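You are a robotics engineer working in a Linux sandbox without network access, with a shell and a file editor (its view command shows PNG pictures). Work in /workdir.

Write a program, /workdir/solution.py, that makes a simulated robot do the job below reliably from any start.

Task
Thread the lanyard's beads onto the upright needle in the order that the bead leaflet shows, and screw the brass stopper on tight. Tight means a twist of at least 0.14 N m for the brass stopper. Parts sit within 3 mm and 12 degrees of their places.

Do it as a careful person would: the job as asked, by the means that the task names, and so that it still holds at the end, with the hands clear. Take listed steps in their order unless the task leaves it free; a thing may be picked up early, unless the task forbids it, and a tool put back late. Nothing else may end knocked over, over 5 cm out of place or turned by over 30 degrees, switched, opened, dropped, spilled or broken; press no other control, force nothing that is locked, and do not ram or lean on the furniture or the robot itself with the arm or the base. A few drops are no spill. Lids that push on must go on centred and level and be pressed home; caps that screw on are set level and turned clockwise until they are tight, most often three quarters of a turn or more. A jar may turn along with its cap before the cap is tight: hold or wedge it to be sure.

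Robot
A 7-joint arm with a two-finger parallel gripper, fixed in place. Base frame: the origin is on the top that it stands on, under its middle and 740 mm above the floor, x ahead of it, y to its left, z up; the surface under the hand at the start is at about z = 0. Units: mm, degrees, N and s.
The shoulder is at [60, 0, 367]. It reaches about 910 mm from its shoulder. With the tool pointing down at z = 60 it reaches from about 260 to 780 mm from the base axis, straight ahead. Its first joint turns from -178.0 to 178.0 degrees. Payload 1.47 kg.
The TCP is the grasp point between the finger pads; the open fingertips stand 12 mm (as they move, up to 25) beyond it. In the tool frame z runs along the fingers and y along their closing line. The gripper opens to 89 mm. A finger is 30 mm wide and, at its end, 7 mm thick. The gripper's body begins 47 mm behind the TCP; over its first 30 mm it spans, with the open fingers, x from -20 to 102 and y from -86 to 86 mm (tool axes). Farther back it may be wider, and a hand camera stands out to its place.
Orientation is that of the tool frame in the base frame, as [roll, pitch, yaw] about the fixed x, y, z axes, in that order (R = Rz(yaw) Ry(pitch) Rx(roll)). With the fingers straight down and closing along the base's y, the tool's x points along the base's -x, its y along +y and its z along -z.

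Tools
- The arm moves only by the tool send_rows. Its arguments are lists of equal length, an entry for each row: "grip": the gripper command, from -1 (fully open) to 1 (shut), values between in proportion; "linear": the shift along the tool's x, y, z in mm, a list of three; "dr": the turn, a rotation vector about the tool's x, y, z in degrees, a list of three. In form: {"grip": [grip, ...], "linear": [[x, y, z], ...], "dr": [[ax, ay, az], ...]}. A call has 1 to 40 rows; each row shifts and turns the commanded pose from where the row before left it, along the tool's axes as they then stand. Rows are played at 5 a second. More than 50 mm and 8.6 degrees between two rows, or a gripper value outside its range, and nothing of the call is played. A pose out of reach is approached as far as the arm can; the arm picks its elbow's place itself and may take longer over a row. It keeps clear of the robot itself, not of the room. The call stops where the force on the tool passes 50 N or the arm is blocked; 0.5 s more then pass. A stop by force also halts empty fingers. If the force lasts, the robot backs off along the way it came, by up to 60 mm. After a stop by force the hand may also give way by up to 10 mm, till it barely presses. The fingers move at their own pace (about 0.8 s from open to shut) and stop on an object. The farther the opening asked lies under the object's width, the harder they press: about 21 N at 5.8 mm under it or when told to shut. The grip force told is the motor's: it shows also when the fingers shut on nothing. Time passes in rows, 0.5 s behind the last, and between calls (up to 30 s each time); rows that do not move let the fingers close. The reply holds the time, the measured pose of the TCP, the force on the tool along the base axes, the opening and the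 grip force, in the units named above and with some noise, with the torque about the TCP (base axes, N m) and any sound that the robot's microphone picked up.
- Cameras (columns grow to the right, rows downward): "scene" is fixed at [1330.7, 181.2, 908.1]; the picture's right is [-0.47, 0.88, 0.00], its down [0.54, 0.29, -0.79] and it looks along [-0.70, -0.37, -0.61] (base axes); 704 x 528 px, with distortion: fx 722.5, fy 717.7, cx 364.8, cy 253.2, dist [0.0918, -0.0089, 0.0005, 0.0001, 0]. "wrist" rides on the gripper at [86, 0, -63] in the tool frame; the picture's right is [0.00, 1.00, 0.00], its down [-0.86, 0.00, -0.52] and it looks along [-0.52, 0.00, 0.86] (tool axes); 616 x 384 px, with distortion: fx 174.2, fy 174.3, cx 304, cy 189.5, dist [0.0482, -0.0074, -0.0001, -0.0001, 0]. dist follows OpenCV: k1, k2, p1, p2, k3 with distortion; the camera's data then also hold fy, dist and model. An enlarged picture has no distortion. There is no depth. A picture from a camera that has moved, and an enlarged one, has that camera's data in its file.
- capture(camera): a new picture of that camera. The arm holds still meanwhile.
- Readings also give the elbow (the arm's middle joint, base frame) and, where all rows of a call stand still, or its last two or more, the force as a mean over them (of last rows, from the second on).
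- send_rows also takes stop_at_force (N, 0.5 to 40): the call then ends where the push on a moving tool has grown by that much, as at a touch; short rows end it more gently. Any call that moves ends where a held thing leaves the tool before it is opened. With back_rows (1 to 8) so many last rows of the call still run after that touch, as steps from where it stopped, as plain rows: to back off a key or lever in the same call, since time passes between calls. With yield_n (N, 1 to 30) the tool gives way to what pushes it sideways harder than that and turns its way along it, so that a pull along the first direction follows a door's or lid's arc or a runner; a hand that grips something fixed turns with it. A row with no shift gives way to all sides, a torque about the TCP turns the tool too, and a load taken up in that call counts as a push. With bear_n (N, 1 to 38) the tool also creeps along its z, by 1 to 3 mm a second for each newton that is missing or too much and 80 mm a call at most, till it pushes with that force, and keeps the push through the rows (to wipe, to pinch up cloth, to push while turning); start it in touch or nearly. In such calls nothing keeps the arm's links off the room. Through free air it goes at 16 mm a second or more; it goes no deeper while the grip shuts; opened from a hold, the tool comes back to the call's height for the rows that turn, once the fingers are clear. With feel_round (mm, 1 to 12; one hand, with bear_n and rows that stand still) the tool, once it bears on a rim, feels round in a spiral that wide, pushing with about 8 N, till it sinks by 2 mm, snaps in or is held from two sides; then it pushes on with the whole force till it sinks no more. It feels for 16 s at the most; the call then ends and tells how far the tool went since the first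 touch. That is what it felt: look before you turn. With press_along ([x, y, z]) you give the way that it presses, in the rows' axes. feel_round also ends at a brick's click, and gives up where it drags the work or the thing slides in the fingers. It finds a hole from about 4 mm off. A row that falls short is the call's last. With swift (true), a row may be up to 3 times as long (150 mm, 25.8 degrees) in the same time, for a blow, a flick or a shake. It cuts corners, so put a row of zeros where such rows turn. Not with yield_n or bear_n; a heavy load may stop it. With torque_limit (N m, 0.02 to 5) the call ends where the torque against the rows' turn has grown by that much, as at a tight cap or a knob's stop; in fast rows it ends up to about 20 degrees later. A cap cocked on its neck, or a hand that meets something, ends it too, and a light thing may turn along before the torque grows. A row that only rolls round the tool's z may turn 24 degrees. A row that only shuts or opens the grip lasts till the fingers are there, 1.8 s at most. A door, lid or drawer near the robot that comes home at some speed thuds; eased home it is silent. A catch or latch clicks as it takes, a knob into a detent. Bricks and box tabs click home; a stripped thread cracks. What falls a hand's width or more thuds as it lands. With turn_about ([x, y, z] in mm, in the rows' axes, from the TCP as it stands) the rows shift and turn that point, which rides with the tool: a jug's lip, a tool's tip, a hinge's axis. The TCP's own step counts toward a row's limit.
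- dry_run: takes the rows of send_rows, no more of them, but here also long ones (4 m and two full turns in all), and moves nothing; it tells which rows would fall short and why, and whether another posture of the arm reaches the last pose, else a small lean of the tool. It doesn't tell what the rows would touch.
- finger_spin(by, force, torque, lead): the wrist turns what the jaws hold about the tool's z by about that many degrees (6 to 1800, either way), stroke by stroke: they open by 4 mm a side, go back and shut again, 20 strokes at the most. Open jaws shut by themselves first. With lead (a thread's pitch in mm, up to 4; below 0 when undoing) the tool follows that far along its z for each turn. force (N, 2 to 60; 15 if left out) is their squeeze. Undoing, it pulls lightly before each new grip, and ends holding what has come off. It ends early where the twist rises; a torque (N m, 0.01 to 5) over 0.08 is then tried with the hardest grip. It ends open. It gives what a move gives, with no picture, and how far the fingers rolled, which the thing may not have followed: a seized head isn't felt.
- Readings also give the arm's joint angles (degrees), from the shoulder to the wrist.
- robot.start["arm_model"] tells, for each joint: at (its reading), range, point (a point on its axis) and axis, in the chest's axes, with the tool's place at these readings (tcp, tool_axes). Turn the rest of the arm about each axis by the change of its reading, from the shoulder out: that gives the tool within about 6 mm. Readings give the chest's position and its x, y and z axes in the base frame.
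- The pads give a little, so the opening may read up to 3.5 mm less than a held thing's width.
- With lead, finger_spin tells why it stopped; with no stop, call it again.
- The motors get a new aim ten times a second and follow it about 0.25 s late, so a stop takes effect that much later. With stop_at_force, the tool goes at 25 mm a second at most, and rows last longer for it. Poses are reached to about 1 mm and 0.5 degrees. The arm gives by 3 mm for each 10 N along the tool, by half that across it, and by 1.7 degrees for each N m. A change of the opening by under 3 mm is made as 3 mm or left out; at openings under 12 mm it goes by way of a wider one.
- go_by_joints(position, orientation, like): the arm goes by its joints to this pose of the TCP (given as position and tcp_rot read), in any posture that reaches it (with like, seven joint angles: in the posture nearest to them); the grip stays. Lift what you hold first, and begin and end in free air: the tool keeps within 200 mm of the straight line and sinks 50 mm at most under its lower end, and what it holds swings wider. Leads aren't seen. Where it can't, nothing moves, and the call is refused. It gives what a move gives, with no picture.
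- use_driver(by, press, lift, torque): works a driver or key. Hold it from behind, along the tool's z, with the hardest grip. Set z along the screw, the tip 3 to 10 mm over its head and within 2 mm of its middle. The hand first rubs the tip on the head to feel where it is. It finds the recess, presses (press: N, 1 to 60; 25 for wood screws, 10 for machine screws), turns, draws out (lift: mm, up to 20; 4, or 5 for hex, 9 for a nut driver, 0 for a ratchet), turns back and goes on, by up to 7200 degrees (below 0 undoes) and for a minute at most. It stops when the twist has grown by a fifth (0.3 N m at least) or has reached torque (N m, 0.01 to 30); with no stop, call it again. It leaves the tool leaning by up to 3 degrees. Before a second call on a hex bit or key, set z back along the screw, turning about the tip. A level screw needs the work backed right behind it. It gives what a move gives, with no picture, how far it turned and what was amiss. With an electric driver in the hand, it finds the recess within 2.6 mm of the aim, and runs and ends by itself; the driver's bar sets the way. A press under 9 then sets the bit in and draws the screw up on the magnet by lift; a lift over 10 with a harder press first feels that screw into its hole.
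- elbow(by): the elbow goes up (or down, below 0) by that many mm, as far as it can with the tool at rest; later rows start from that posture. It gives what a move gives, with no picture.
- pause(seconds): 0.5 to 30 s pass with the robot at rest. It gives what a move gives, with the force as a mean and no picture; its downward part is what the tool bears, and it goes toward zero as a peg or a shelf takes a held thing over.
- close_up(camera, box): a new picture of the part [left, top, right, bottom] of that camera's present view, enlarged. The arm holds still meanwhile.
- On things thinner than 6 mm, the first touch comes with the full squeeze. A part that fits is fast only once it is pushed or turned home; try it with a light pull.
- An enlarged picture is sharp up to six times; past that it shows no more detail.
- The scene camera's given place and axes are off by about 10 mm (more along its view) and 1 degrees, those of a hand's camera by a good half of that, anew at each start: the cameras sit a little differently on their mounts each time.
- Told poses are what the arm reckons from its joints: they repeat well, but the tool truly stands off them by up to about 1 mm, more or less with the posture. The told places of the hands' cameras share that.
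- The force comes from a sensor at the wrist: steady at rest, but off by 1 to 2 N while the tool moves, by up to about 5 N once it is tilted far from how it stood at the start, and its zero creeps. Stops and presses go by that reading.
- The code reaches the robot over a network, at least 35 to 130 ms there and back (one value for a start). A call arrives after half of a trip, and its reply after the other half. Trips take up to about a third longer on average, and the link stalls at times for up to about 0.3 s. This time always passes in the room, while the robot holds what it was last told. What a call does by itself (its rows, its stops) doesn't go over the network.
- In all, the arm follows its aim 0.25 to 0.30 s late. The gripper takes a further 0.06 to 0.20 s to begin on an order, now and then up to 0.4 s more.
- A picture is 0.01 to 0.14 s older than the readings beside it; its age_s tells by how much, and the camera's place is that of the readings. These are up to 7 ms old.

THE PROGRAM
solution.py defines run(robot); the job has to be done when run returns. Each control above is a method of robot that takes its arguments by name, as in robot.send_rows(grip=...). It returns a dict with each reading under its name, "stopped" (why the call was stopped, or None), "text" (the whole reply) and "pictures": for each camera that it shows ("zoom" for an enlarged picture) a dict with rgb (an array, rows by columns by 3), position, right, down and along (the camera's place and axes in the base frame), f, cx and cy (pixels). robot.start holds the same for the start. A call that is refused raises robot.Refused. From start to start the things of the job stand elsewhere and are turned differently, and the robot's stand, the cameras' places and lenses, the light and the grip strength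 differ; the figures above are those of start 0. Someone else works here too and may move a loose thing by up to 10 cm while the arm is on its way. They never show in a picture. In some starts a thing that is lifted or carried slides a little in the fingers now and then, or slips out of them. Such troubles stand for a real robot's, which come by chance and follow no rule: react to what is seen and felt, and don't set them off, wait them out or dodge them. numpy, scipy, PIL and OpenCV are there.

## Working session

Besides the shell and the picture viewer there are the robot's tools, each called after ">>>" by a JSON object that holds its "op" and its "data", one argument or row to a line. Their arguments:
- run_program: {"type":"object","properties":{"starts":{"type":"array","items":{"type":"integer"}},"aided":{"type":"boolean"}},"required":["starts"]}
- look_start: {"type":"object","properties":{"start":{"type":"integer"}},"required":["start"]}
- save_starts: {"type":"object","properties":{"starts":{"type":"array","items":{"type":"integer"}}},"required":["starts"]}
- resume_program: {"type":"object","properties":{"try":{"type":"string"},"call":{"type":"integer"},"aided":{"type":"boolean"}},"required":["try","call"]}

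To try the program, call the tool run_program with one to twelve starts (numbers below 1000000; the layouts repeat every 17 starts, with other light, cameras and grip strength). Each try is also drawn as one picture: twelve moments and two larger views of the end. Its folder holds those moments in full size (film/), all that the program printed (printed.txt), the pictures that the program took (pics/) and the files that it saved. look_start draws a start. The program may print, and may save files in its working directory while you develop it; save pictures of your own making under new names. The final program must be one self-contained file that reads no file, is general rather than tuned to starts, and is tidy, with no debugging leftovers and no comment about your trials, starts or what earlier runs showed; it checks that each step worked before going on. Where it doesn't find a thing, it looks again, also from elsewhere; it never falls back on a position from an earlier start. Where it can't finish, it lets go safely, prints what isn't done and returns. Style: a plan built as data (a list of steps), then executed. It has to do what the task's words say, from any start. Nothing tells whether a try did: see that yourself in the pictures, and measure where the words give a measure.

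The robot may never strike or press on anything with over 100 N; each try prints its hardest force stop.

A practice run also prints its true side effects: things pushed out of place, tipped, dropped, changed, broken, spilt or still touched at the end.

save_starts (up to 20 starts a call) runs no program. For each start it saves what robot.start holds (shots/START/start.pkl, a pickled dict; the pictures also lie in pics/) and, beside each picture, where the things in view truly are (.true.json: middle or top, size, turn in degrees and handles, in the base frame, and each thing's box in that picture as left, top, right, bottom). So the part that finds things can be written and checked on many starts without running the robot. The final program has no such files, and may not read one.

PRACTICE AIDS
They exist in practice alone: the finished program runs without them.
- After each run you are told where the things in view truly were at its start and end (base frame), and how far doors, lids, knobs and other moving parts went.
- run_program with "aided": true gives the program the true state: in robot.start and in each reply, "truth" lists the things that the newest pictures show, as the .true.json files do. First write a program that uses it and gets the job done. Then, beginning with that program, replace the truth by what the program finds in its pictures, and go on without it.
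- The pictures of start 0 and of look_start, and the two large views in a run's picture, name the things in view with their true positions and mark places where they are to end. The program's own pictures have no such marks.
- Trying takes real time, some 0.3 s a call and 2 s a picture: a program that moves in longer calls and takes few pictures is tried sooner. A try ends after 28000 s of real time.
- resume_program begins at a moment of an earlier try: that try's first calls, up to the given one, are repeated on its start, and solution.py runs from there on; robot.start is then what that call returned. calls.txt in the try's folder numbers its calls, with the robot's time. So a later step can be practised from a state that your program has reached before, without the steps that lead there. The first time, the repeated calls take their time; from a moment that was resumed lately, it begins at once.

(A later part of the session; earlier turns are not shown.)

```bash
cd /workdir; python3 dev/lg.py 016
```

```text
===== 016_start105
|needle [564.76 -325.07 0. ] -32.89947639 
#40 black disc |shift(0,12,-11.3,40) |spot [674.72, -258.18, 28.91] 12 |thread(0,0,0.0,40) |hand [-0.8 -0.1] tilt 0 mis 0.28 |entered 8.9 [0. -0.4] F [0. -0.] p1 |seen True 
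#67 orange round |thread(0,0,0.0,37) |hand [-0.2 0.1] tilt 0 mis 0.10 |entered 9.5 [0.2 -0.2] F [0. -0.] p1 |seen True 
#82 blue barrel |thread(0,0,0.0,34) |hand [0.4 -0.3] tilt 0 mis 0.05 |entered 8.8 [-0.5 -0.6] F [0. 0.] p1 |seen True 
#97 yellow hex |shift(-28,24,-9.6,36) |spot [696.12, -173.81, 30.5 ] 24 |examined yellowish [695.09 -174.09 7.47] yellow hex bead True |thread(-1,0,0.0,36) |hand [-0. -0.2] tilt 0 mis 0.09 |entered 8.6 [-1. -0.3] F [0. 0.] p1 |seen True 
#128 red round |thread(0,0,0.0,37) |hand [0.2 0. ] tilt 0 mis 0.09 |entered 9.3 [-0.7 -0. ] F [0. 0.] p1 |seen True 
#143 green hex |grasp None 
#143 Stopped: there is no room to take the green hex. Not done: green hex; orange barrel; blue round; black disc; set the brass stopper on the thread; screw the brass stopper tight 
#145 real 114 s, cpu 8 
===== 016_start106
|needle [275.24 -593.91 0. ] -69.90069813 
#39 black disc |shift(0,18,-11.7,40) |spot [415.78, -560.17, 29.47] 18 |shift(-10,30,-12.1,40) |spot [482.46, -504.87, 30.48] 30 |examined black [413.96 -558.1 5.52] black disc bead True |thread(0,0,0.0,40) |hand [0.1 0.4] tilt 0 mis 0.05 |entered 9.3 [0.1 0.4] F [0. 0.] p1 |seen False |seen True 
#84 orange round |thread(0,0,0.0,37) |hand [0.1 0.5] tilt 0 mis 0.11 |entered 8.8 [-0.7 0.4] F [-0. -0.] p1 |seen True 
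#99 blue barrel |thread(-20,0,0.0,34) |hand [0.2 0.3] tilt 0 mis 0.07 |entered 9.0 [-0.5 -0.6] F [0. -0.] p1 |seen True 
#114 yellow hex |thread(3,0,0.0,36) |hand [-3.8 0.3] tilt 0 mis 0.16 
#123  !! bring_over_needle Mishap it has shifted in the fingers 
#123  !! enter Mishap it has shifted in the fingers 
#123  yellow hex: it has shifted in the fingers |spot [278.84, -471. , 26.5 ] 0.0 |examined yellowish [277.43 -471.26 7.81] yellow hex bead True |thread(-59,0,0.0,36) |hand [-0.1 0.3] tilt 0 mis 0.08 |entered 10.2 [-0.7 -0.6] F [-0. 0.] p1 |seen True 
#150 red round |thread(90,0,0.0,37) |hand [-0.2 0.5] tilt 0 mis 0.10 |entered 9.0 [-0.8 0.2] F [0. 0.] p1 |seen True 
#165 green hex |thread(-15,0,0.0,36) |hand [-0.1 0.3] tilt 0 mis 0.07 |entered 9.7 [-0.5 -0.3] F [-0. 0.] p1 |seen True 
#180 orange barrel |thread(100,0,0.0,34) |hand [0.4 0.3] tilt 0 mis 0.07 |entered 8.6 [-0.3 -0.7] F [0. 0.] p1 |seen True 
#195 blue round |thread(120,0,0.0,37) |hand [-0.1 0.6] tilt 0 mis 0.11 |entered 9.2 [-0.9 0. ] F [0. 0.] p1 |seen True 
#210 black disc |examined black [483.77 -507.06 5.44] black disc bead True |thread(0,0,0.0,40) |hand [-0.8 0.2] tilt 0 mis 0.04 |entered 9.5 [-0.4 -0.2] F [0. 0.] p1 |seen True 
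#229 set the brass stopper on the thread |thread(0,0,0.0,37) |hand [-0.6 0.1] tilt 0 mis 0.16 |entered 6.1 [0.3 -0.3] F [-0. 0.] p1 
    #242 428.3 finger0 {'by': 360, 'force': 20, 'torque': 0.2, 'lead': 0.7} [275.8, -593.9, 192.6] [-180.0, 0.0, 110.3] F [-0.1, -0.2, 0.0] w 32.3   ['fingers rolled: 360.0'] |seen True 
#244 screw the brass stopper tight 
    #247 500.7 finger0 {'by': 1080, 'force': 20, 'torque': 0.2, 'lead': 0.7} [275.6, -594.2, 194.9] [179.5, 0.6, 110.1] F [-0.2, 0.2, -0.1] w 32.3   ['fingers rolled: 1080.0'] 
    #250 568.5 finger0 {'by': 1080, 'force': 20, 'torque': 0.2, 'lead': 0.7} [275.8, -594.2, 194.2] [179.4, -0.1, -156.7] F [0.0, -0.2, 0.0] w 31.7  the twist at the wrist rose to the torque asked for ['fingers rolled: 856.0'] |gap -2.0767373700209646 
#255 Thes are threaded and the stopper is tight. 
#255 real 268 s, cpu 12 
===== 016_start116
|needle [565.42 -274.93 0. ] -28.69965093 
#39 black disc |grasp None 
#39 Stopped: there is no room to take the black disc. Not done: black disc; orange round; blue barrel; yellow hex; red round; green hex; orange barrel; blue round; black disc; set the brass stopper on the thread; screw the brass stopper tight 
#41 real 32 s, cpu 5 
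===== 016_start117
|needle [523.49 134.09 0. ] 16.1993018668 
#39 black disc |thread(20,0,0.0,40) 
#41  !! pick Mishap it is no longer there 
#41  black disc: it is no longer there |thread(-30,0,0.0,40) |hand [-0.6 0.5] tilt 0 mis 0.29 |entered 8.6 [-0.5 0.4] F [-0. 0.] p1 |seen True 
#59 orange round |thread(0,0,0.0,37) |hand [0.4 0.2] tilt 0 mis 0.08 |entered 9.9 [0.1 0.2] F [-0. -0.] p1 |seen True 
#74 blue barrel |thread(0,0,0.0,34) |hand [-1. 0.2] tilt 0 mis 0.05 |entered 9.5 [-0.6 0.1] F [-0. -0.] p1 |seen True 
#89 yellow hex |thread(87,0,0.0,36) |hand [0.3 0.6] tilt 0 mis 0.09 |entered 9.0 [-0.1 0.4] F [-0. 0.] p1 |seen True 
#104 red round |thread(0,0,0.0,37) |hand [-0. 0.6] tilt 0 mis 0.08 |entered 8.6 [0.1 -0.3] F [-0. -0.] p1 |seen True 
#119 green hex |thread(-13,0,0.0,36) |hand [-0. 0.6] tilt 0 mis 0.08 |entered 8.4 [-0.3 -0.5] F [-1. -0.] p1 |seen True 
#134 orange barrel |thread(0,0,0.0,34) |hand [-2.6 0.2] tilt 0 mis 0.22 
#143  !! bring_over_needle Mishap it has shifted in the fingers 
#143  !! enter Mishap it has shifted in the fingers 
#143  orange barrel: it has shifted in the fingers |spot [453.53, 237.72, 26.37] 0.0 |examined reddish [454.09 237.08 10.56] orange barrel bead True |thread(20,0,0.0,34) |hand [-1.6 0.3] tilt 0 mis 0.15 |hand [-1.8 0. ] tilt 0 mis 0.14 |entered 10.0 [-2.2 0.1] F [-0. -0.] p1 |seen True 
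#175 blue round |thread(110,0,0.0,37) |hand [0.8 0.3] tilt 0 mis 0.07 |entered 9.2 [-0.9 -0.5] F [-1. -0.] p1 |seen True 
#195 black disc |examined black [410.24 43.03 5.64] black disc bead True |thread(0,0,0.0,40) |hand [-0.1 0.3] tilt 0 mis 0.06 |entered 8.5 [-0.4 -0.1] F [-0. -0.] p1 |seen True 
#214 set the brass stopper on the thread |thread(0,0,0.0,37) |hand [2.5 0.3] tilt 42 mis 0.14 
#223  !! bring_over_needle Mishap it has shifted in the fingers 
#223  !! enter Mishap it has shifted in the fingers 
#223  brass stopper: it has shifted in the fingers |spot [642.17, 141.22, 25.81] 0.0 |examined yellowish [642.76 140.27 8.07] brass stopper True |thread(-30,0,0.0,37) |hand [1.7 0.3] tilt 51 mis 0.14 
#244  !! bring_over_needle Mishap it has shifted in the fingers 
#244  !! enter Mishap it has shifted in the fingers 
#244  brass stopper: it has shifted in the fingers |spot [642.35, 141.26, 26.08] 0.0 |examined yellowish [642.75 140.6 7.89] brass stopper True |thread(30,0,0.0,37) |hand [3. 0.4] tilt 42 mis 0.13 
#265  !! bring_over_needle Mishap it has shifted in the fingers 
#265  !! enter Mishap it has shifted in the fingers 
#265  brass stopper: it has shifted in the fingers |spot [643.02, 141.42, 25.89] 0.0 |examined yellowish [643.6 141.17 8.05] brass stopper True |thread(-60,0,0.0,37) |hand [2.1 0.3] tilt 41 mis 0.14 
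#286  !! bring_over_needle Mishap it has shifted in the fingers 
#286  !! enter Mishap it has shifted in the fingers 
#286  brass stopper: it has shifted in the fingers |spot [520.04, 9.11, 26.04] 0.0 |examined yellowish [519.76 8.58 7.99] brass stopper True |thread(70,0,0.0,37) |hand [3.9 0.4] tilt 42 mis 0.14 
#307  !! bring_over_needle Mishap it has shifted in the fingers 
#307  !! enter Mishap it has shifted in the fingers 
#307  brass stopper: it has shifted in the fingers |spot [643.24, 141.48, 25.83] 0.0 |examined yellowish [643.87 140.54 7.97] brass stopper True |thread(-90,0,0.0,37) 
    #327 510.0 send_r26  [642.6, 140.6, 151.5] [-179.8, 0.3, -76.6] F [-0.6, -0.1, -0.3] w 0.0  stopped in row 6: the held thing left the tool; the commanded pose is 
#327  !! bring_over_needle Dropped it slipped out of the fingers 
#327  !! enter Dropped it slipped out of the fingers 
#327  brass stopper: it slipped out of the fingers |examined yellowish [627.28 121.72 7.77] brass stopper True |thread(90,0,0.0,37) |hand [2.2 0.3] tilt 51 mis 0.14 
#343  !! bring_over_needle Mishap it has shifted in the fingers 
#343  !! enter Mishap it has shifted in the fingers 
#343  brass stopper: it has shifted in the fingers |spot [642.77, 141.36, 26.36] 0.0 |examined yellowish [643.64 141.18 8.05] brass stopper True |thread(-120,0,0.0,37) |hand [-0.5 0.2] tilt 0 mis 0.19 |entered 5.3 [-0.2 -0. ] F [-0. 0.] p1 
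    #368 607.3 finger0 {'by': 360, 'force': 20, 'torque': 0.2, 'lead': 0.7} [523.0, 134.0, 191.7] [179.9, -0.2, 16.2] F [-0.3, 0.3, -0.4] w 32.8   ['fingers rolled: 360.0'] |seen True 
#370 screw the brass stopper tight 
    #373 672.1 finger0 {'by': 1080, 'force': 20, 'torque': 0.2, 'lead': 0.7} [523.5, 134.4, 192.0] [179.5, -0.7, -144.3] F [-0.3, 0.3, -0.4] w 31.7   ['fingers rolled: 1060.0'] 
    #376 746.2 finger0 {'by': 1080, 'force': 20, 'torque': 0.2, 'lead': 0.7} [523.0, 134.6, 194.0] [179.3, -0.7, 38.0] F [-0.2, 0.1, -0.6] w 33.5  the twist at the wrist rose to the torque asked for ['fingers rolled: 913.0'] |gap -2.5556170557023563 
#381 Thes are threaded and the stopper is tight. 
#381 real 374 s, cpu 26 
```

```bash
cd /workdir && ls && ls dev dev/src runs && wc -l dev/src/* && cat dev/src/a_base.py
```

```text
dev
pics
runs
shots
solution.py
src
start0
view
dev:
__pycache__
build.sh
data.py
ed.py
geo.py
kin.py
lg.py
mont.py
sol.py
spy.py
t1.py
t2.py
t3.py
t4.py
t5.py
t6.py
x1.py
x_entry.py

runs:
002_start0
003_start4
004_start0
005_start0
006_start0
006_start17
006_start34
006_start51
008_start0
009_start0
009_start3
010_start101
010_start103
010_start104
010_start105
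010_start106
010_start107
010_start108
010_start109
010_start110
010_start113
010_start114
010_start115
011_start102
012_start102
013_start102
013_start116
013_start117
014_start117
015_start104
016_start105
016_start106
016_start116
016_start117ls: cannot access 'dev/src': No such file or directory
```

```bash
cd /workdir && cat dev/src/f_plan.py
```

```text
cat: dev/src/f_plan.py: No such file or directory
```

```bash
cd /workdir && head -c 29000 dev/src/g_job.py
```

```text
head: cannot open 'dev/src/g_job.py' for reading: No such file or directory
```

```bash
cd /workdir && wc -l src/* && cat dev/build.sh && cat src/a_base.py
```

```text
  248 src/a_base.py
  191 src/b_view.py
  127 src/c_find.py
  299 src/d_shape.py
  115 src/e_leaflet.py
  220 src/f_plan.py
  549 src/g_job.py
 1749 total
#!/bin/sh
cd /workdir; cat src/[a-z]_*.py > dev/sol.py
"""Thread the lanyard's beads on the needle as the leaflet shows, then screw the stopper tight.

Lengths are mm, angles degrees and forces N, in the base frame unless a name says otherwise.
"""
from copy import copy
from dataclasses import dataclass, replace
from functools import cached_property
from itertools import chain, product

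import cv2
import numpy as np
from scipy.ndimage import gaussian_filter1d, maximum_filter1d
from scipy.optimize import least_squares, linear_sum_assignment
from scipy.spatial.transform import Rotation

UP = np.array([0.0, 0.0, 1.0])

# The arm and its hand.
SHOULDER = np.array([60.0, 0.0, 367.0])
UPPER_ARM, FOREARM = 297.7, 351.2
WRIST_BACK, WRIST_ASIDE = 247.0, 76.0
LINK_RADIUS = 50.0
FULL_OPENING = 88.8
FINGER_TIP, FINGER_HALF_WIDTH = 25.7, 15.5
MAX_SPIN = 160.0
SHARPEST_ZOOM = 6.0
CLEAR_OF_HAND = 0.72
MOUNT_DOUBT = np.array([4.0, 4.0, 8.0, 0.6, 0.6, 0.6])

# The needle, its block and the leaflet.
NEEDLE_TOP, NEEDLE_RADIUS = 174.3, 2.0
BLOCK_HALF, BLOCK_TOP = np.array([35.0, 30.0]), 20.0
TABS_HALF, TABS_TOP = np.array([58.0, 13.0]), 7.0
BOARD_WIDTH, BOARD_HEIGHT, BOARD_LEAN, BOARD_DEPTH = 420.0, 297.0, 27.0, 193.0

TIGHTENING_TORQUE, THREAD_PITCH = 0.2, 0.7
LOW_HEIGHT, TRAVEL_HEIGHT, SURVEY_HEIGHT = 85.0, 226.0, 370.0


class Failure(Exception):
    """The job cannot be carried on."""


class Mishap(Failure):
    """A try went wrong, and another one may be made."""


class Dropped(Mishap):
    """The held part has left the fingers."""


# ---------------------------------------------------------------- geometry

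def unit(vectors):
    vectors = np.asarray(vectors, float)
    return vectors / np.linalg.norm(vectors, axis=-1, keepdims=True)


def heading(angle):
    return np.array([np.cos(np.radians(angle)), np.sin(np.radians(angle)), 0.0])


def bearing(vector):
    return np.degrees(np.arctan2(vector[1], vector[0]))


def wrap(angle, period=360.0):
    return (angle + period / 2) % period - period / 2


def turn(axis, angle):
    return Rotation.from_rotvec(np.asarray(axis, float) * angle, degrees=True).as_matrix()


def at_height(point, z):
    return np.array([point[0], point[1], z], float)


def apart(a, b):
    """Distance along the table."""
    return float(np.hypot(a[0] - b[0], a[1] - b[1]))


@dataclass(frozen=True)
class Pose:
    """A TCP pose with the closing line level.

    yaw is the bearing of the hand's camera side; lean swings the fingertips toward that side.
    """
    position: np.ndarray
    yaw: float
    lean: float = 0.0

    @property
    def rotation(self):
        return turn(UP, self.yaw) @ np.diag([1.0, -1.0, -1.0]) @ turn((0, 1, 0), self.lean)

    @property
    def spin(self):
        """The yaw counted from the arm's own direction, which is about the last joint's angle."""
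        return wrap(self.yaw - bearing(self.position - SHOULDER))

    def shifted(self, shift):
        return replace(self, position=self.position + shift)

    def raised_to(self, z):
        return replace(self, position=at_height(self.position, z))

    def wrist_points(self):
        """The middles of the hand's link, the wrist and the elbow, or None when out of reach."""
        along = self.rotation[:, 2]
        hand = self.position - WRIST_BACK * along
        outward = unit(at_height(hand - SHOULDER, 0.0))
        aside = unit(np.cross(np.cross(UP, outward), along))
        wrist = hand + WRIST_ASIDE * aside
        span = np.linalg.norm(wrist - SHOULDER)
        if not 165 < span < UPPER_ARM + FOREARM - 8 or abs(self.spin) > MAX_SPIN:
            return None
        line = (wrist - SHOULDER) / span
        foot = (span ** 2 + UPPER_ARM ** 2 - FOREARM ** 2) / (2 * span)
        elbow = SHOULDER + foot * line + np.sqrt(UPPER_ARM ** 2 - foot ** 2) * unit(UP - line * line[2])
        forearm = unit(wrist - elbow)
        folded = forearm @ aside > 0 and forearm @ along < 0.1
        return None if folded else np.array([hand, wrist, elbow])

    def elbow_up_joints(self):
        """Joint angles of the plain posture with the arm in one upright plane."""
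        _, wrist, elbow = self.wrist_points()
        upper = np.degrees(np.arccos(unit(elbow - SHOULDER)[2]))
        upper *= np.sign((elbow - SHOULDER)[:2] @ (wrist - SHOULDER)[:2])
        fore = np.degrees(np.arccos(unit(wrist - elbow)[2]))
        second, fourth = upper - 10.2, fore - upper + 22.9
        return [bearing(self.position - SHOULDER), second, 0.0, fourth, 0.0,
                180.0 - self.lean - second - fourth, -self.spin]


def radial_pose(position, spin=0.0, lean=0.0):
    return Pose(np.asarray(position, float), bearing(position - SHOULDER) + spin, lean)


def within_reach(point, z, nearest=300.0, farthest=635.0):
    """The nearest place at that height over which the hand can stand upright."""
    outward = at_height(point - SHOULDER, 0.0)
    return at_height(SHOULDER + unit(outward) * np.clip(np.linalg.norm(outward), nearest, farthest), z)


# ---------------------------------------------------------------- the arm

class Arm:
    """Moves the robot between poses and keeps its newest reading."""

    def __init__(self, robot):
        self.robot = robot
        self.reading = robot.start
        self.grip = -1.0
        self.holding = False

    @property
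    def position(self):
        return np.array(self.reading["position"], float)

    @property
    def rotation(self):
        return Rotation.from_euler("xyz", self.reading["tcp_rot"], degrees=True).as_matrix()

    @property
    def pose(self):
        side, line, along = self.rotation.T
        return Pose(self.position, bearing(line) + 90.0, np.degrees(np.arctan2(side[2], -along[2])))

    @property
    def opening(self):
        return self.reading["gripper_width"]

    def play(self, poses, rest=0, **options):
        """Passes through the poses, one a row. Returns why the arm stopped, or None."""
        position, rotation = self.position, self.rotation
        linear, dr = [], []
        for pose in poses:
            linear.append((rotation.T @ (pose.position - position)).tolist())
            dr.append(Rotation.from_matrix(rotation.T @ pose.rotation).as_rotvec(degrees=True).tolist())
            position, rotation = pose.position, pose.rotation
        still = [[0.0, 0.0, 0.0]] * rest
        return self.send(linear + still, dr + still, **options)

    def send(self, linear, dr, **options):
        for first in range(0, len(linear), 40):
            rows = slice(first, first + 40)
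            self.reading = self.robot.send_rows(grip=[self.grip] * len(linear[rows]),
                                                linear=linear[rows], dr=dr[rows], **options)
            stopped = self.reading["stopped"]
            if self.holding and (self.opening < 10 or "left the tool" in (stopped or "")):
                raise Dropped("it slipped out of the fingers")
            if stopped and not options:
                raise Mishap(f"the arm was {stopped}")
            if stopped:
                return stopped
        return None

    def way_to(self, goal, start=None, step=40.0):
        """Poses on the straight line to the goal, turning the way that the last joint allows."""
        start = start or self.pose
        swing = wrap(bearing(goal.position - SHOULDER) - bearing(start.position - SHOULDER))
        yaw, lean = swing + goal.spin - start.spin, goal.lean - start.lean
        shift = goal.position - start.position
        count = int(max(1, np.ceil(np.linalg.norm(shift) / step), np.ceil(np.hypot(yaw, lean) / 7.5)))
        return [Pose(start.position + shift * t, start.yaw + yaw * t, start.lean + lean * t)
                for t in np.arange(1, count + 1) / count]

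    def move(self, goal, step=40.0, rest=0, **options):
        return self.play(self.way_to(goal, step=step), rest, **options)

    def pass_through(self, corners, step, rest=0):
        """Goes from corner to corner, with a row's halt at each so that none is cut."""
        start, poses = self.pose, []
        for corner in corners:
            way = self.way_to(corner, start, step)
            if len(way) > 1 or np.linalg.norm(corner.position - start.position) > 2 or corner is corners[-1]:
                poses += poses[-1:] + way
                start = corner
        self.play(poses, rest)

    def nudge(self, shift, step=40.0, rest=0, **options):
        """Shifts the commanded pose without turning it."""
        count = int(max(1, np.ceil(np.linalg.norm(shift) / step)))
        row, zero = (self.rotation.T @ shift / count).tolist(), [0.0, 0.0, 0.0]
        return self.send([row] * count + [zero] * rest, [zero] * (count + rest), **options)

    def set_opening(self, width, wait=True):
        self.grip = float(np.clip(1 - 2 * width / FULL_OPENING, -1, 1))
        if wait:
            self.nudge(np.zeros(3), rest=2)

    def close(self):
        self.set_opening(0.0)

    def spin(self, by):
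        """Screws on what is between the fingers. Returns whether it took the tightening torque."""
        self.reading = self.robot.finger_spin(by=by, force=20, torque=TIGHTENING_TORQUE, lead=THREAD_PITCH)
        self.set_opening(self.opening, wait=False)
        return "torque" in (self.reading["stopped"] or "")

    def unfold_to(self, goal):
        """Goes by the joints into the plain elbow-up posture."""
        orientation = Rotation.from_matrix(goal.rotation).as_euler("xyz", degrees=True)
        self.reading = self.robot.go_by_joints(position=goal.position.tolist(), orientation=orientation.tolist(),
                                               like=[float(angle) for angle in goal.elbow_up_joints()])
```

```bash
cd /workdir && cat src/f_plan.py
```

```text
# ---------------------------------------------------------------- room for the hand

FINGER_LIFT = 1.0
STEEPEST_LEAN = 62.0
STAND_LOW, STAND_HIGH = np.array([-130.0, -135.0, 85.0]), np.array([160.0, 210.0, 85.0])


def finger_tip(opening):
    """How far the fingertips stand beyond the TCP."""
    return float(np.interp(opening, [20.0, 40.0, 60.0, FULL_OPENING], [FINGER_TIP, 24.7, 21.8, 12.0]))


def hand_boxes(opening):
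    """The low and high corners, in the tool frame, of boxes that hold the hand."""
    half, tip = opening / 2, finger_tip(opening)
    boxes = [((-15.5, half, tip - 10), (15.5, half + 7, tip)), ((-15.5, -half - 7, tip - 10), (15.5, -half, tip)),
             ((-15.5, half, -17), (15.5, half + 14, tip - 10)), ((-15.5, -half - 14, -17), (15.5, -half, tip - 10)),
             ((-13, -half - 50, -60), (13, half + 50, -17)), ((-30, -52, -82), (30, 52, -47)),
             ((-37, -50, -152), (37, 50, -82)), ((-56, -25, -118), (0, 25, -82)), ((0, -15, -125), (109, 15, -63))]
    return np.array(boxes, float).transpose(1, 0, 2)


def lattice(low, high, spacing):
    axes = [np.linspace(a, b, 1 + int(np.ceil((b - a) / spacing))) for a, b in zip(low, high)]
    return np.stack(np.meshgrid(*axes), -1).reshape(-1, len(axes))


def balls(points, radius):
    return np.column_stack([points, np.full(len(points), radius)])


@dataclass(eq=False)
class Part:
    """A loose part. Its item is None until it is recognised, its fit while its pose is in doubt."""
    family: str
    place: np.ndarray
    item: Item = None
    fit: Fit = None


class Bench:
    """What is known to stand on the table."""

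    def __init__(self, needle, block_yaw, board, views, wood):
        self.needle, self.block_yaw, self.board = at_height(needle, 0.0), block_yaw, board
        self.stack_top = BLOCK_TOP
        self.parts = []
        self.bare_maps = [(view, colour_masks(view.rgb, wood)["table"]) for view in views]

    def is_bare(self, points):
        """Which places on the table some picture has shown as bare wood."""
        shares = [view.sample(mask, points.reshape(1, -1, 3))[0] for view, mask in self.bare_maps]
        return np.nan_to_num(shares).max(0) > 0.5

    def bare_share(self, place, radius):
        points = place + np.concatenate([share * radius * ring(12) for share in (0.2, 0.6, 1.0)]) @ np.eye(3)[:2]
        return float(self.is_bare(points).mean())

    def over_block(self, place, half, margin=0.0):
        return bool((abs((place - self.needle) @ turn(UP, self.block_yaw))[:2] < half + margin).all())

    def ground_at(self, place):
        return BLOCK_TOP if self.over_block(place, BLOCK_HALF) else 0.0

    def behind_leaflet_foot(self, points):
        return (points - self.board.foot) @ heading(self.board.back)

    def hides(self, eye, point):
        """Whether the leaflet or the needle stands between a camera and a point."""
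        line = np.linspace(point, eye, 60)
        behind = self.behind_leaflet_foot(line) - line[:, 2] * np.tan(np.radians(BOARD_LEAN))
        beside = abs((line - self.board.foot) @ heading(self.board.back + 90))
        off_needle = np.hypot(*(line - self.needle)[:, :2].T) - np.where(line[:, 2] < self.stack_top, 26, 15)
        return bool(((behind > 0) & (beside < BOARD_WIDTH / 2) & (line[:, 2] < 270)).any()
                    or ((off_needle < 0) & (line[:, 2] > point[2] + 25) & (line[:, 2] < NEEDLE_TOP)).any())

    def obstacles(self, without=None):
        """Balls (x, y, z, radius) that fill what the hand must keep off."""
        block = np.vstack([lattice([*(4 - BLOCK_HALF), 6.0], [*(BLOCK_HALF - 4), BLOCK_TOP - 4], 10.0),
                           lattice([*(4 - TABS_HALF), TABS_TOP - 5], [*(TABS_HALF - 4), TABS_TOP - 5], 9.0)])
        others = [part.place for part in self.parts if part is not without]
        return np.vstack([
            balls(self.needle + block @ turn(UP, self.block_yaw).T, 6.0),
            balls(self.needle + lattice([0, 0, BLOCK_TOP], [0, 0, NEEDLE_TOP - 2], 6.0), 7.0),
            balls(self.needle + lattice([0, 0, 10.0], [0, 0, self.stack_top - 10], 8.0), 16.0),
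            balls(self.board.points(*lattice([0, 0], [BOARD_WIDTH, BOARD_HEIGHT], 15.0).T), 5.0),
            balls(lattice(STAND_LOW, STAND_HIGH, 30.0), 22.0),
            balls(np.reshape(others, (-1, 3)), 14.0)])

    def clearance(self, pose, opening, obstacles):
        """The least gap between the arm and the room; below zero if the pose cannot be taken."""
        joints = pose.wrist_points()
        if joints is None:
            return -np.inf
        low, high = hand_boxes(opening)
        own = ((obstacles[:, :3] - pose.position) @ pose.rotation)[:, None]
        gaps = [np.linalg.norm(own - np.clip(own, low, high), axis=-1).min(1)]
        chain = np.vstack([pose.position - 150 * pose.rotation[:, 2], joints])
        for start, end in zip(chain, chain[1:]):
            share = np.clip((obstacles[:, :3] - start) @ (end - start) / ((end - start) ** 2).sum(), 0, 1)
            gaps.append(np.linalg.norm(obstacles[:, :3] - start - share[:, None] * (end - start), axis=1) - LINK_RADIUS)
        body = np.array([corner for box in zip(low[4:], high[4:]) for corner in product(*zip(*box))])
        body = pose.position + body @ pose.rotation.T
        return min((np.min(gaps, axis=0) - obstacles[:, 3]).min(), body[:, 2].min() - 6,
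                   joints[:, 2].min() - LINK_RADIUS - 5, BOARD_DEPTH - self.behind_leaflet_foot(body).max())

    def room_for(self, pose, opening, obstacles):
        """The clearance of a pose that is come to from straight above."""
        above = pose.raised_to(TRAVEL_HEIGHT)
        return self.clearance(pose, opening, obstacles) if above.wrist_points() is not None else -np.inf


# ---------------------------------------------------------------- grasps

@dataclass(frozen=True)
class Grasp:
    """A way to take a part: "thread" it as it is held, or first "erect" or "shift" it on the table."""
    purpose: str
    yaw: float
    lean: float
    offset: float
    opening: float

    def pose_at(self, fit):
        """The pose with the part's middle at the offset along the tool's x and the fingers just off the ground."""
        sine, cosine = np.sin(np.radians(self.lean)), np.cos(np.radians(self.lean))
        height = fit.shape.reach(fit.frame, -UP) - FINGER_LIFT
        depth = FINGER_TIP - (height - self.offset * sine - FINGER_HALF_WIDTH * abs(sine)) / cosine
        pose = Pose(fit.centre, self.yaw, self.lean)
        return pose.shifted(-pose.rotation @ [self.offset, 0.0, depth])


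def possible_grasps(fit):
    """Grasps of a part, each with how little it is liked."""
    shape, outward = fit.shape, bearing(fit.centre - SHOULDER)
    every_way = outward + np.arange(-150.0, 151.0, 10.0)
    lengthwise = [bearing(fit.axis)] + [bearing(-fit.axis)] * (len(shape.open_ends) == 2 and fit.tilt > 75)
    if fit.tilt == 0:
        yaws = bearing(fit.frame[:, 0]) + 90 + np.arange(0, 360, 60) if shape.has_flats else every_way
    elif fit.tilt > 150 or shape is ROUND:
        yaws = every_way
    else:
        yaws = bearing(fit.axis) + np.arange(0, 360, 90)
    height = shape.reach(fit.frame, -UP) - FINGER_LIFT
    for spare, dislike in ((16.0, 0.0), (8.0, 0.6)):
        opening = 24.0 + spare if fit.tilt else shape.width + spare
        if fit.tilt == 0:
            for yaw in yaws:
                yield dislike, Grasp("thread", yaw, 0.0, 0.0, opening)
        else:
            for yaw, slant in product(yaws if fit.tilt > 150 else lengthwise, (0, 7, -7, 14, -14)):
                lean = float(np.clip(STEEPEST_LEAN - fit.tilt, -8, 0))
                yield dislike + abs(slant) / 10, Grasp("erect", yaw + slant, lean, -5.5, opening)
        for yaw in yaws:
            for offset in (0.0, 8.0, -8.0):
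                yield dislike + 4 + abs(offset) / 20, Grasp("shift", yaw, 0.0, offset, opening)
            for lean in (-30, -20, -12, 12, 18, 24, 30, 36, 42, 48, 54, 60):
                inset = 1.3 * height / (1.3 * abs(np.sin(np.radians(lean))) + np.cos(np.radians(lean)))
                yield dislike + 4 + abs(lean) / 20, Grasp("shift", yaw, lean, np.sign(lean) * (inset - FINGER_HALF_WIDTH), opening)


def choose_grasp(bench, part, tried):
    """The best grasp for which there is room, or None. Grasps like those already tried are liked less."""
    obstacles, ranked = bench.obstacles(without=part), []
    for dislike, grasp in possible_grasps(part.fit):
        pose = grasp.pose_at(part.fit)
        sideways = abs(grasp.lean * np.sin(np.radians(pose.spin)))
        repeats = sum(old.purpose == grasp.purpose and abs(wrap(old.yaw - grasp.yaw)) < 25 for old in tried)
        if sideways < 45:
            ranked.append((dislike + abs(pose.spin) / 250 + sideways / 25 + 0.8 * repeats, grasp, pose))
    best, least = None, np.inf
    for dislike, grasp, pose in sorted(ranked, key=lambda entry: entry[0]):
        if dislike >= least:
            break
        room = bench.room_for(pose, grasp.opening, obstacles)
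        if room > 0 and dislike + max(0, 8 - room) / 6 < least:
            best, least = grasp, dislike + max(0, 8 - room) / 6
    return best


@dataclass(frozen=True)
class Hold:
    """A part in the fingers: its middle and frame in the tool frame."""
    part: Part
    shape: Shape
    centre: np.ndarray
    frame: np.ndarray

    def centre_at(self, pose):
        return pose.position + pose.rotation @ self.centre

    def set_at(self, place, yaw, lean):
        """The pose in which the part or a finger just touches the table, with the part over that place."""
        pose = Pose(at_height(place, 0.0), yaw, lean)
        rotation = pose.rotation
        fingers = FINGER_HALF_WIDTH * abs(rotation[2, 0]) - FINGER_TIP * rotation[2, 2] + (rotation @ self.centre)[2]
        return pose.shifted(max(self.shape.reach(rotation @ self.frame, -UP), fingers) * UP - rotation @ self.centre)


def choose_spot(bench, hold, lean, spin, near, spoilt):
    """The pose in which to set a held part on a free, well reachable spot near a place, or None."""
    obstacles = np.vstack([bench.obstacles(without=hold.part), balls(np.reshape(spoilt, (-1, 3)), 30.0)])
    low = obstacles[obstacles[:, 2] < 40]
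    middle = bearing(bench.needle - SHOULDER)
    spots = [at_height(SHOULDER + reach * heading(middle + swing), 0.0)
             for reach in np.arange(520.0 if lean > 45 else 400.0, 661.0, 20.0) for swing in np.arange(-40.0, 41.0, 2.5)]

    def dislike(spot):
        gap = (np.hypot(*(low[:, :2] - spot[:2]).T) - low[:, 3]).min()
        return apart(spot, near) / 200 + max(0, 70 - gap) / 8 + max(0, 120 - apart(spot, bench.needle)) / 10

    for spot in sorted(spots, key=dislike):
        pose = hold.set_at(spot, bearing(spot - SHOULDER) + spin, lean)
        if bench.behind_leaflet_foot(spot) < -50 and bench.bare_share(spot, 70) > 0.85 \
                and bench.room_for(pose, 44.0, obstacles) > 6 \
                and (lean < 45 or bench.bare_share(at_height(pose.wrist_points()[1], 0.0), 45) > 0.6):
            return pose
    return None
```

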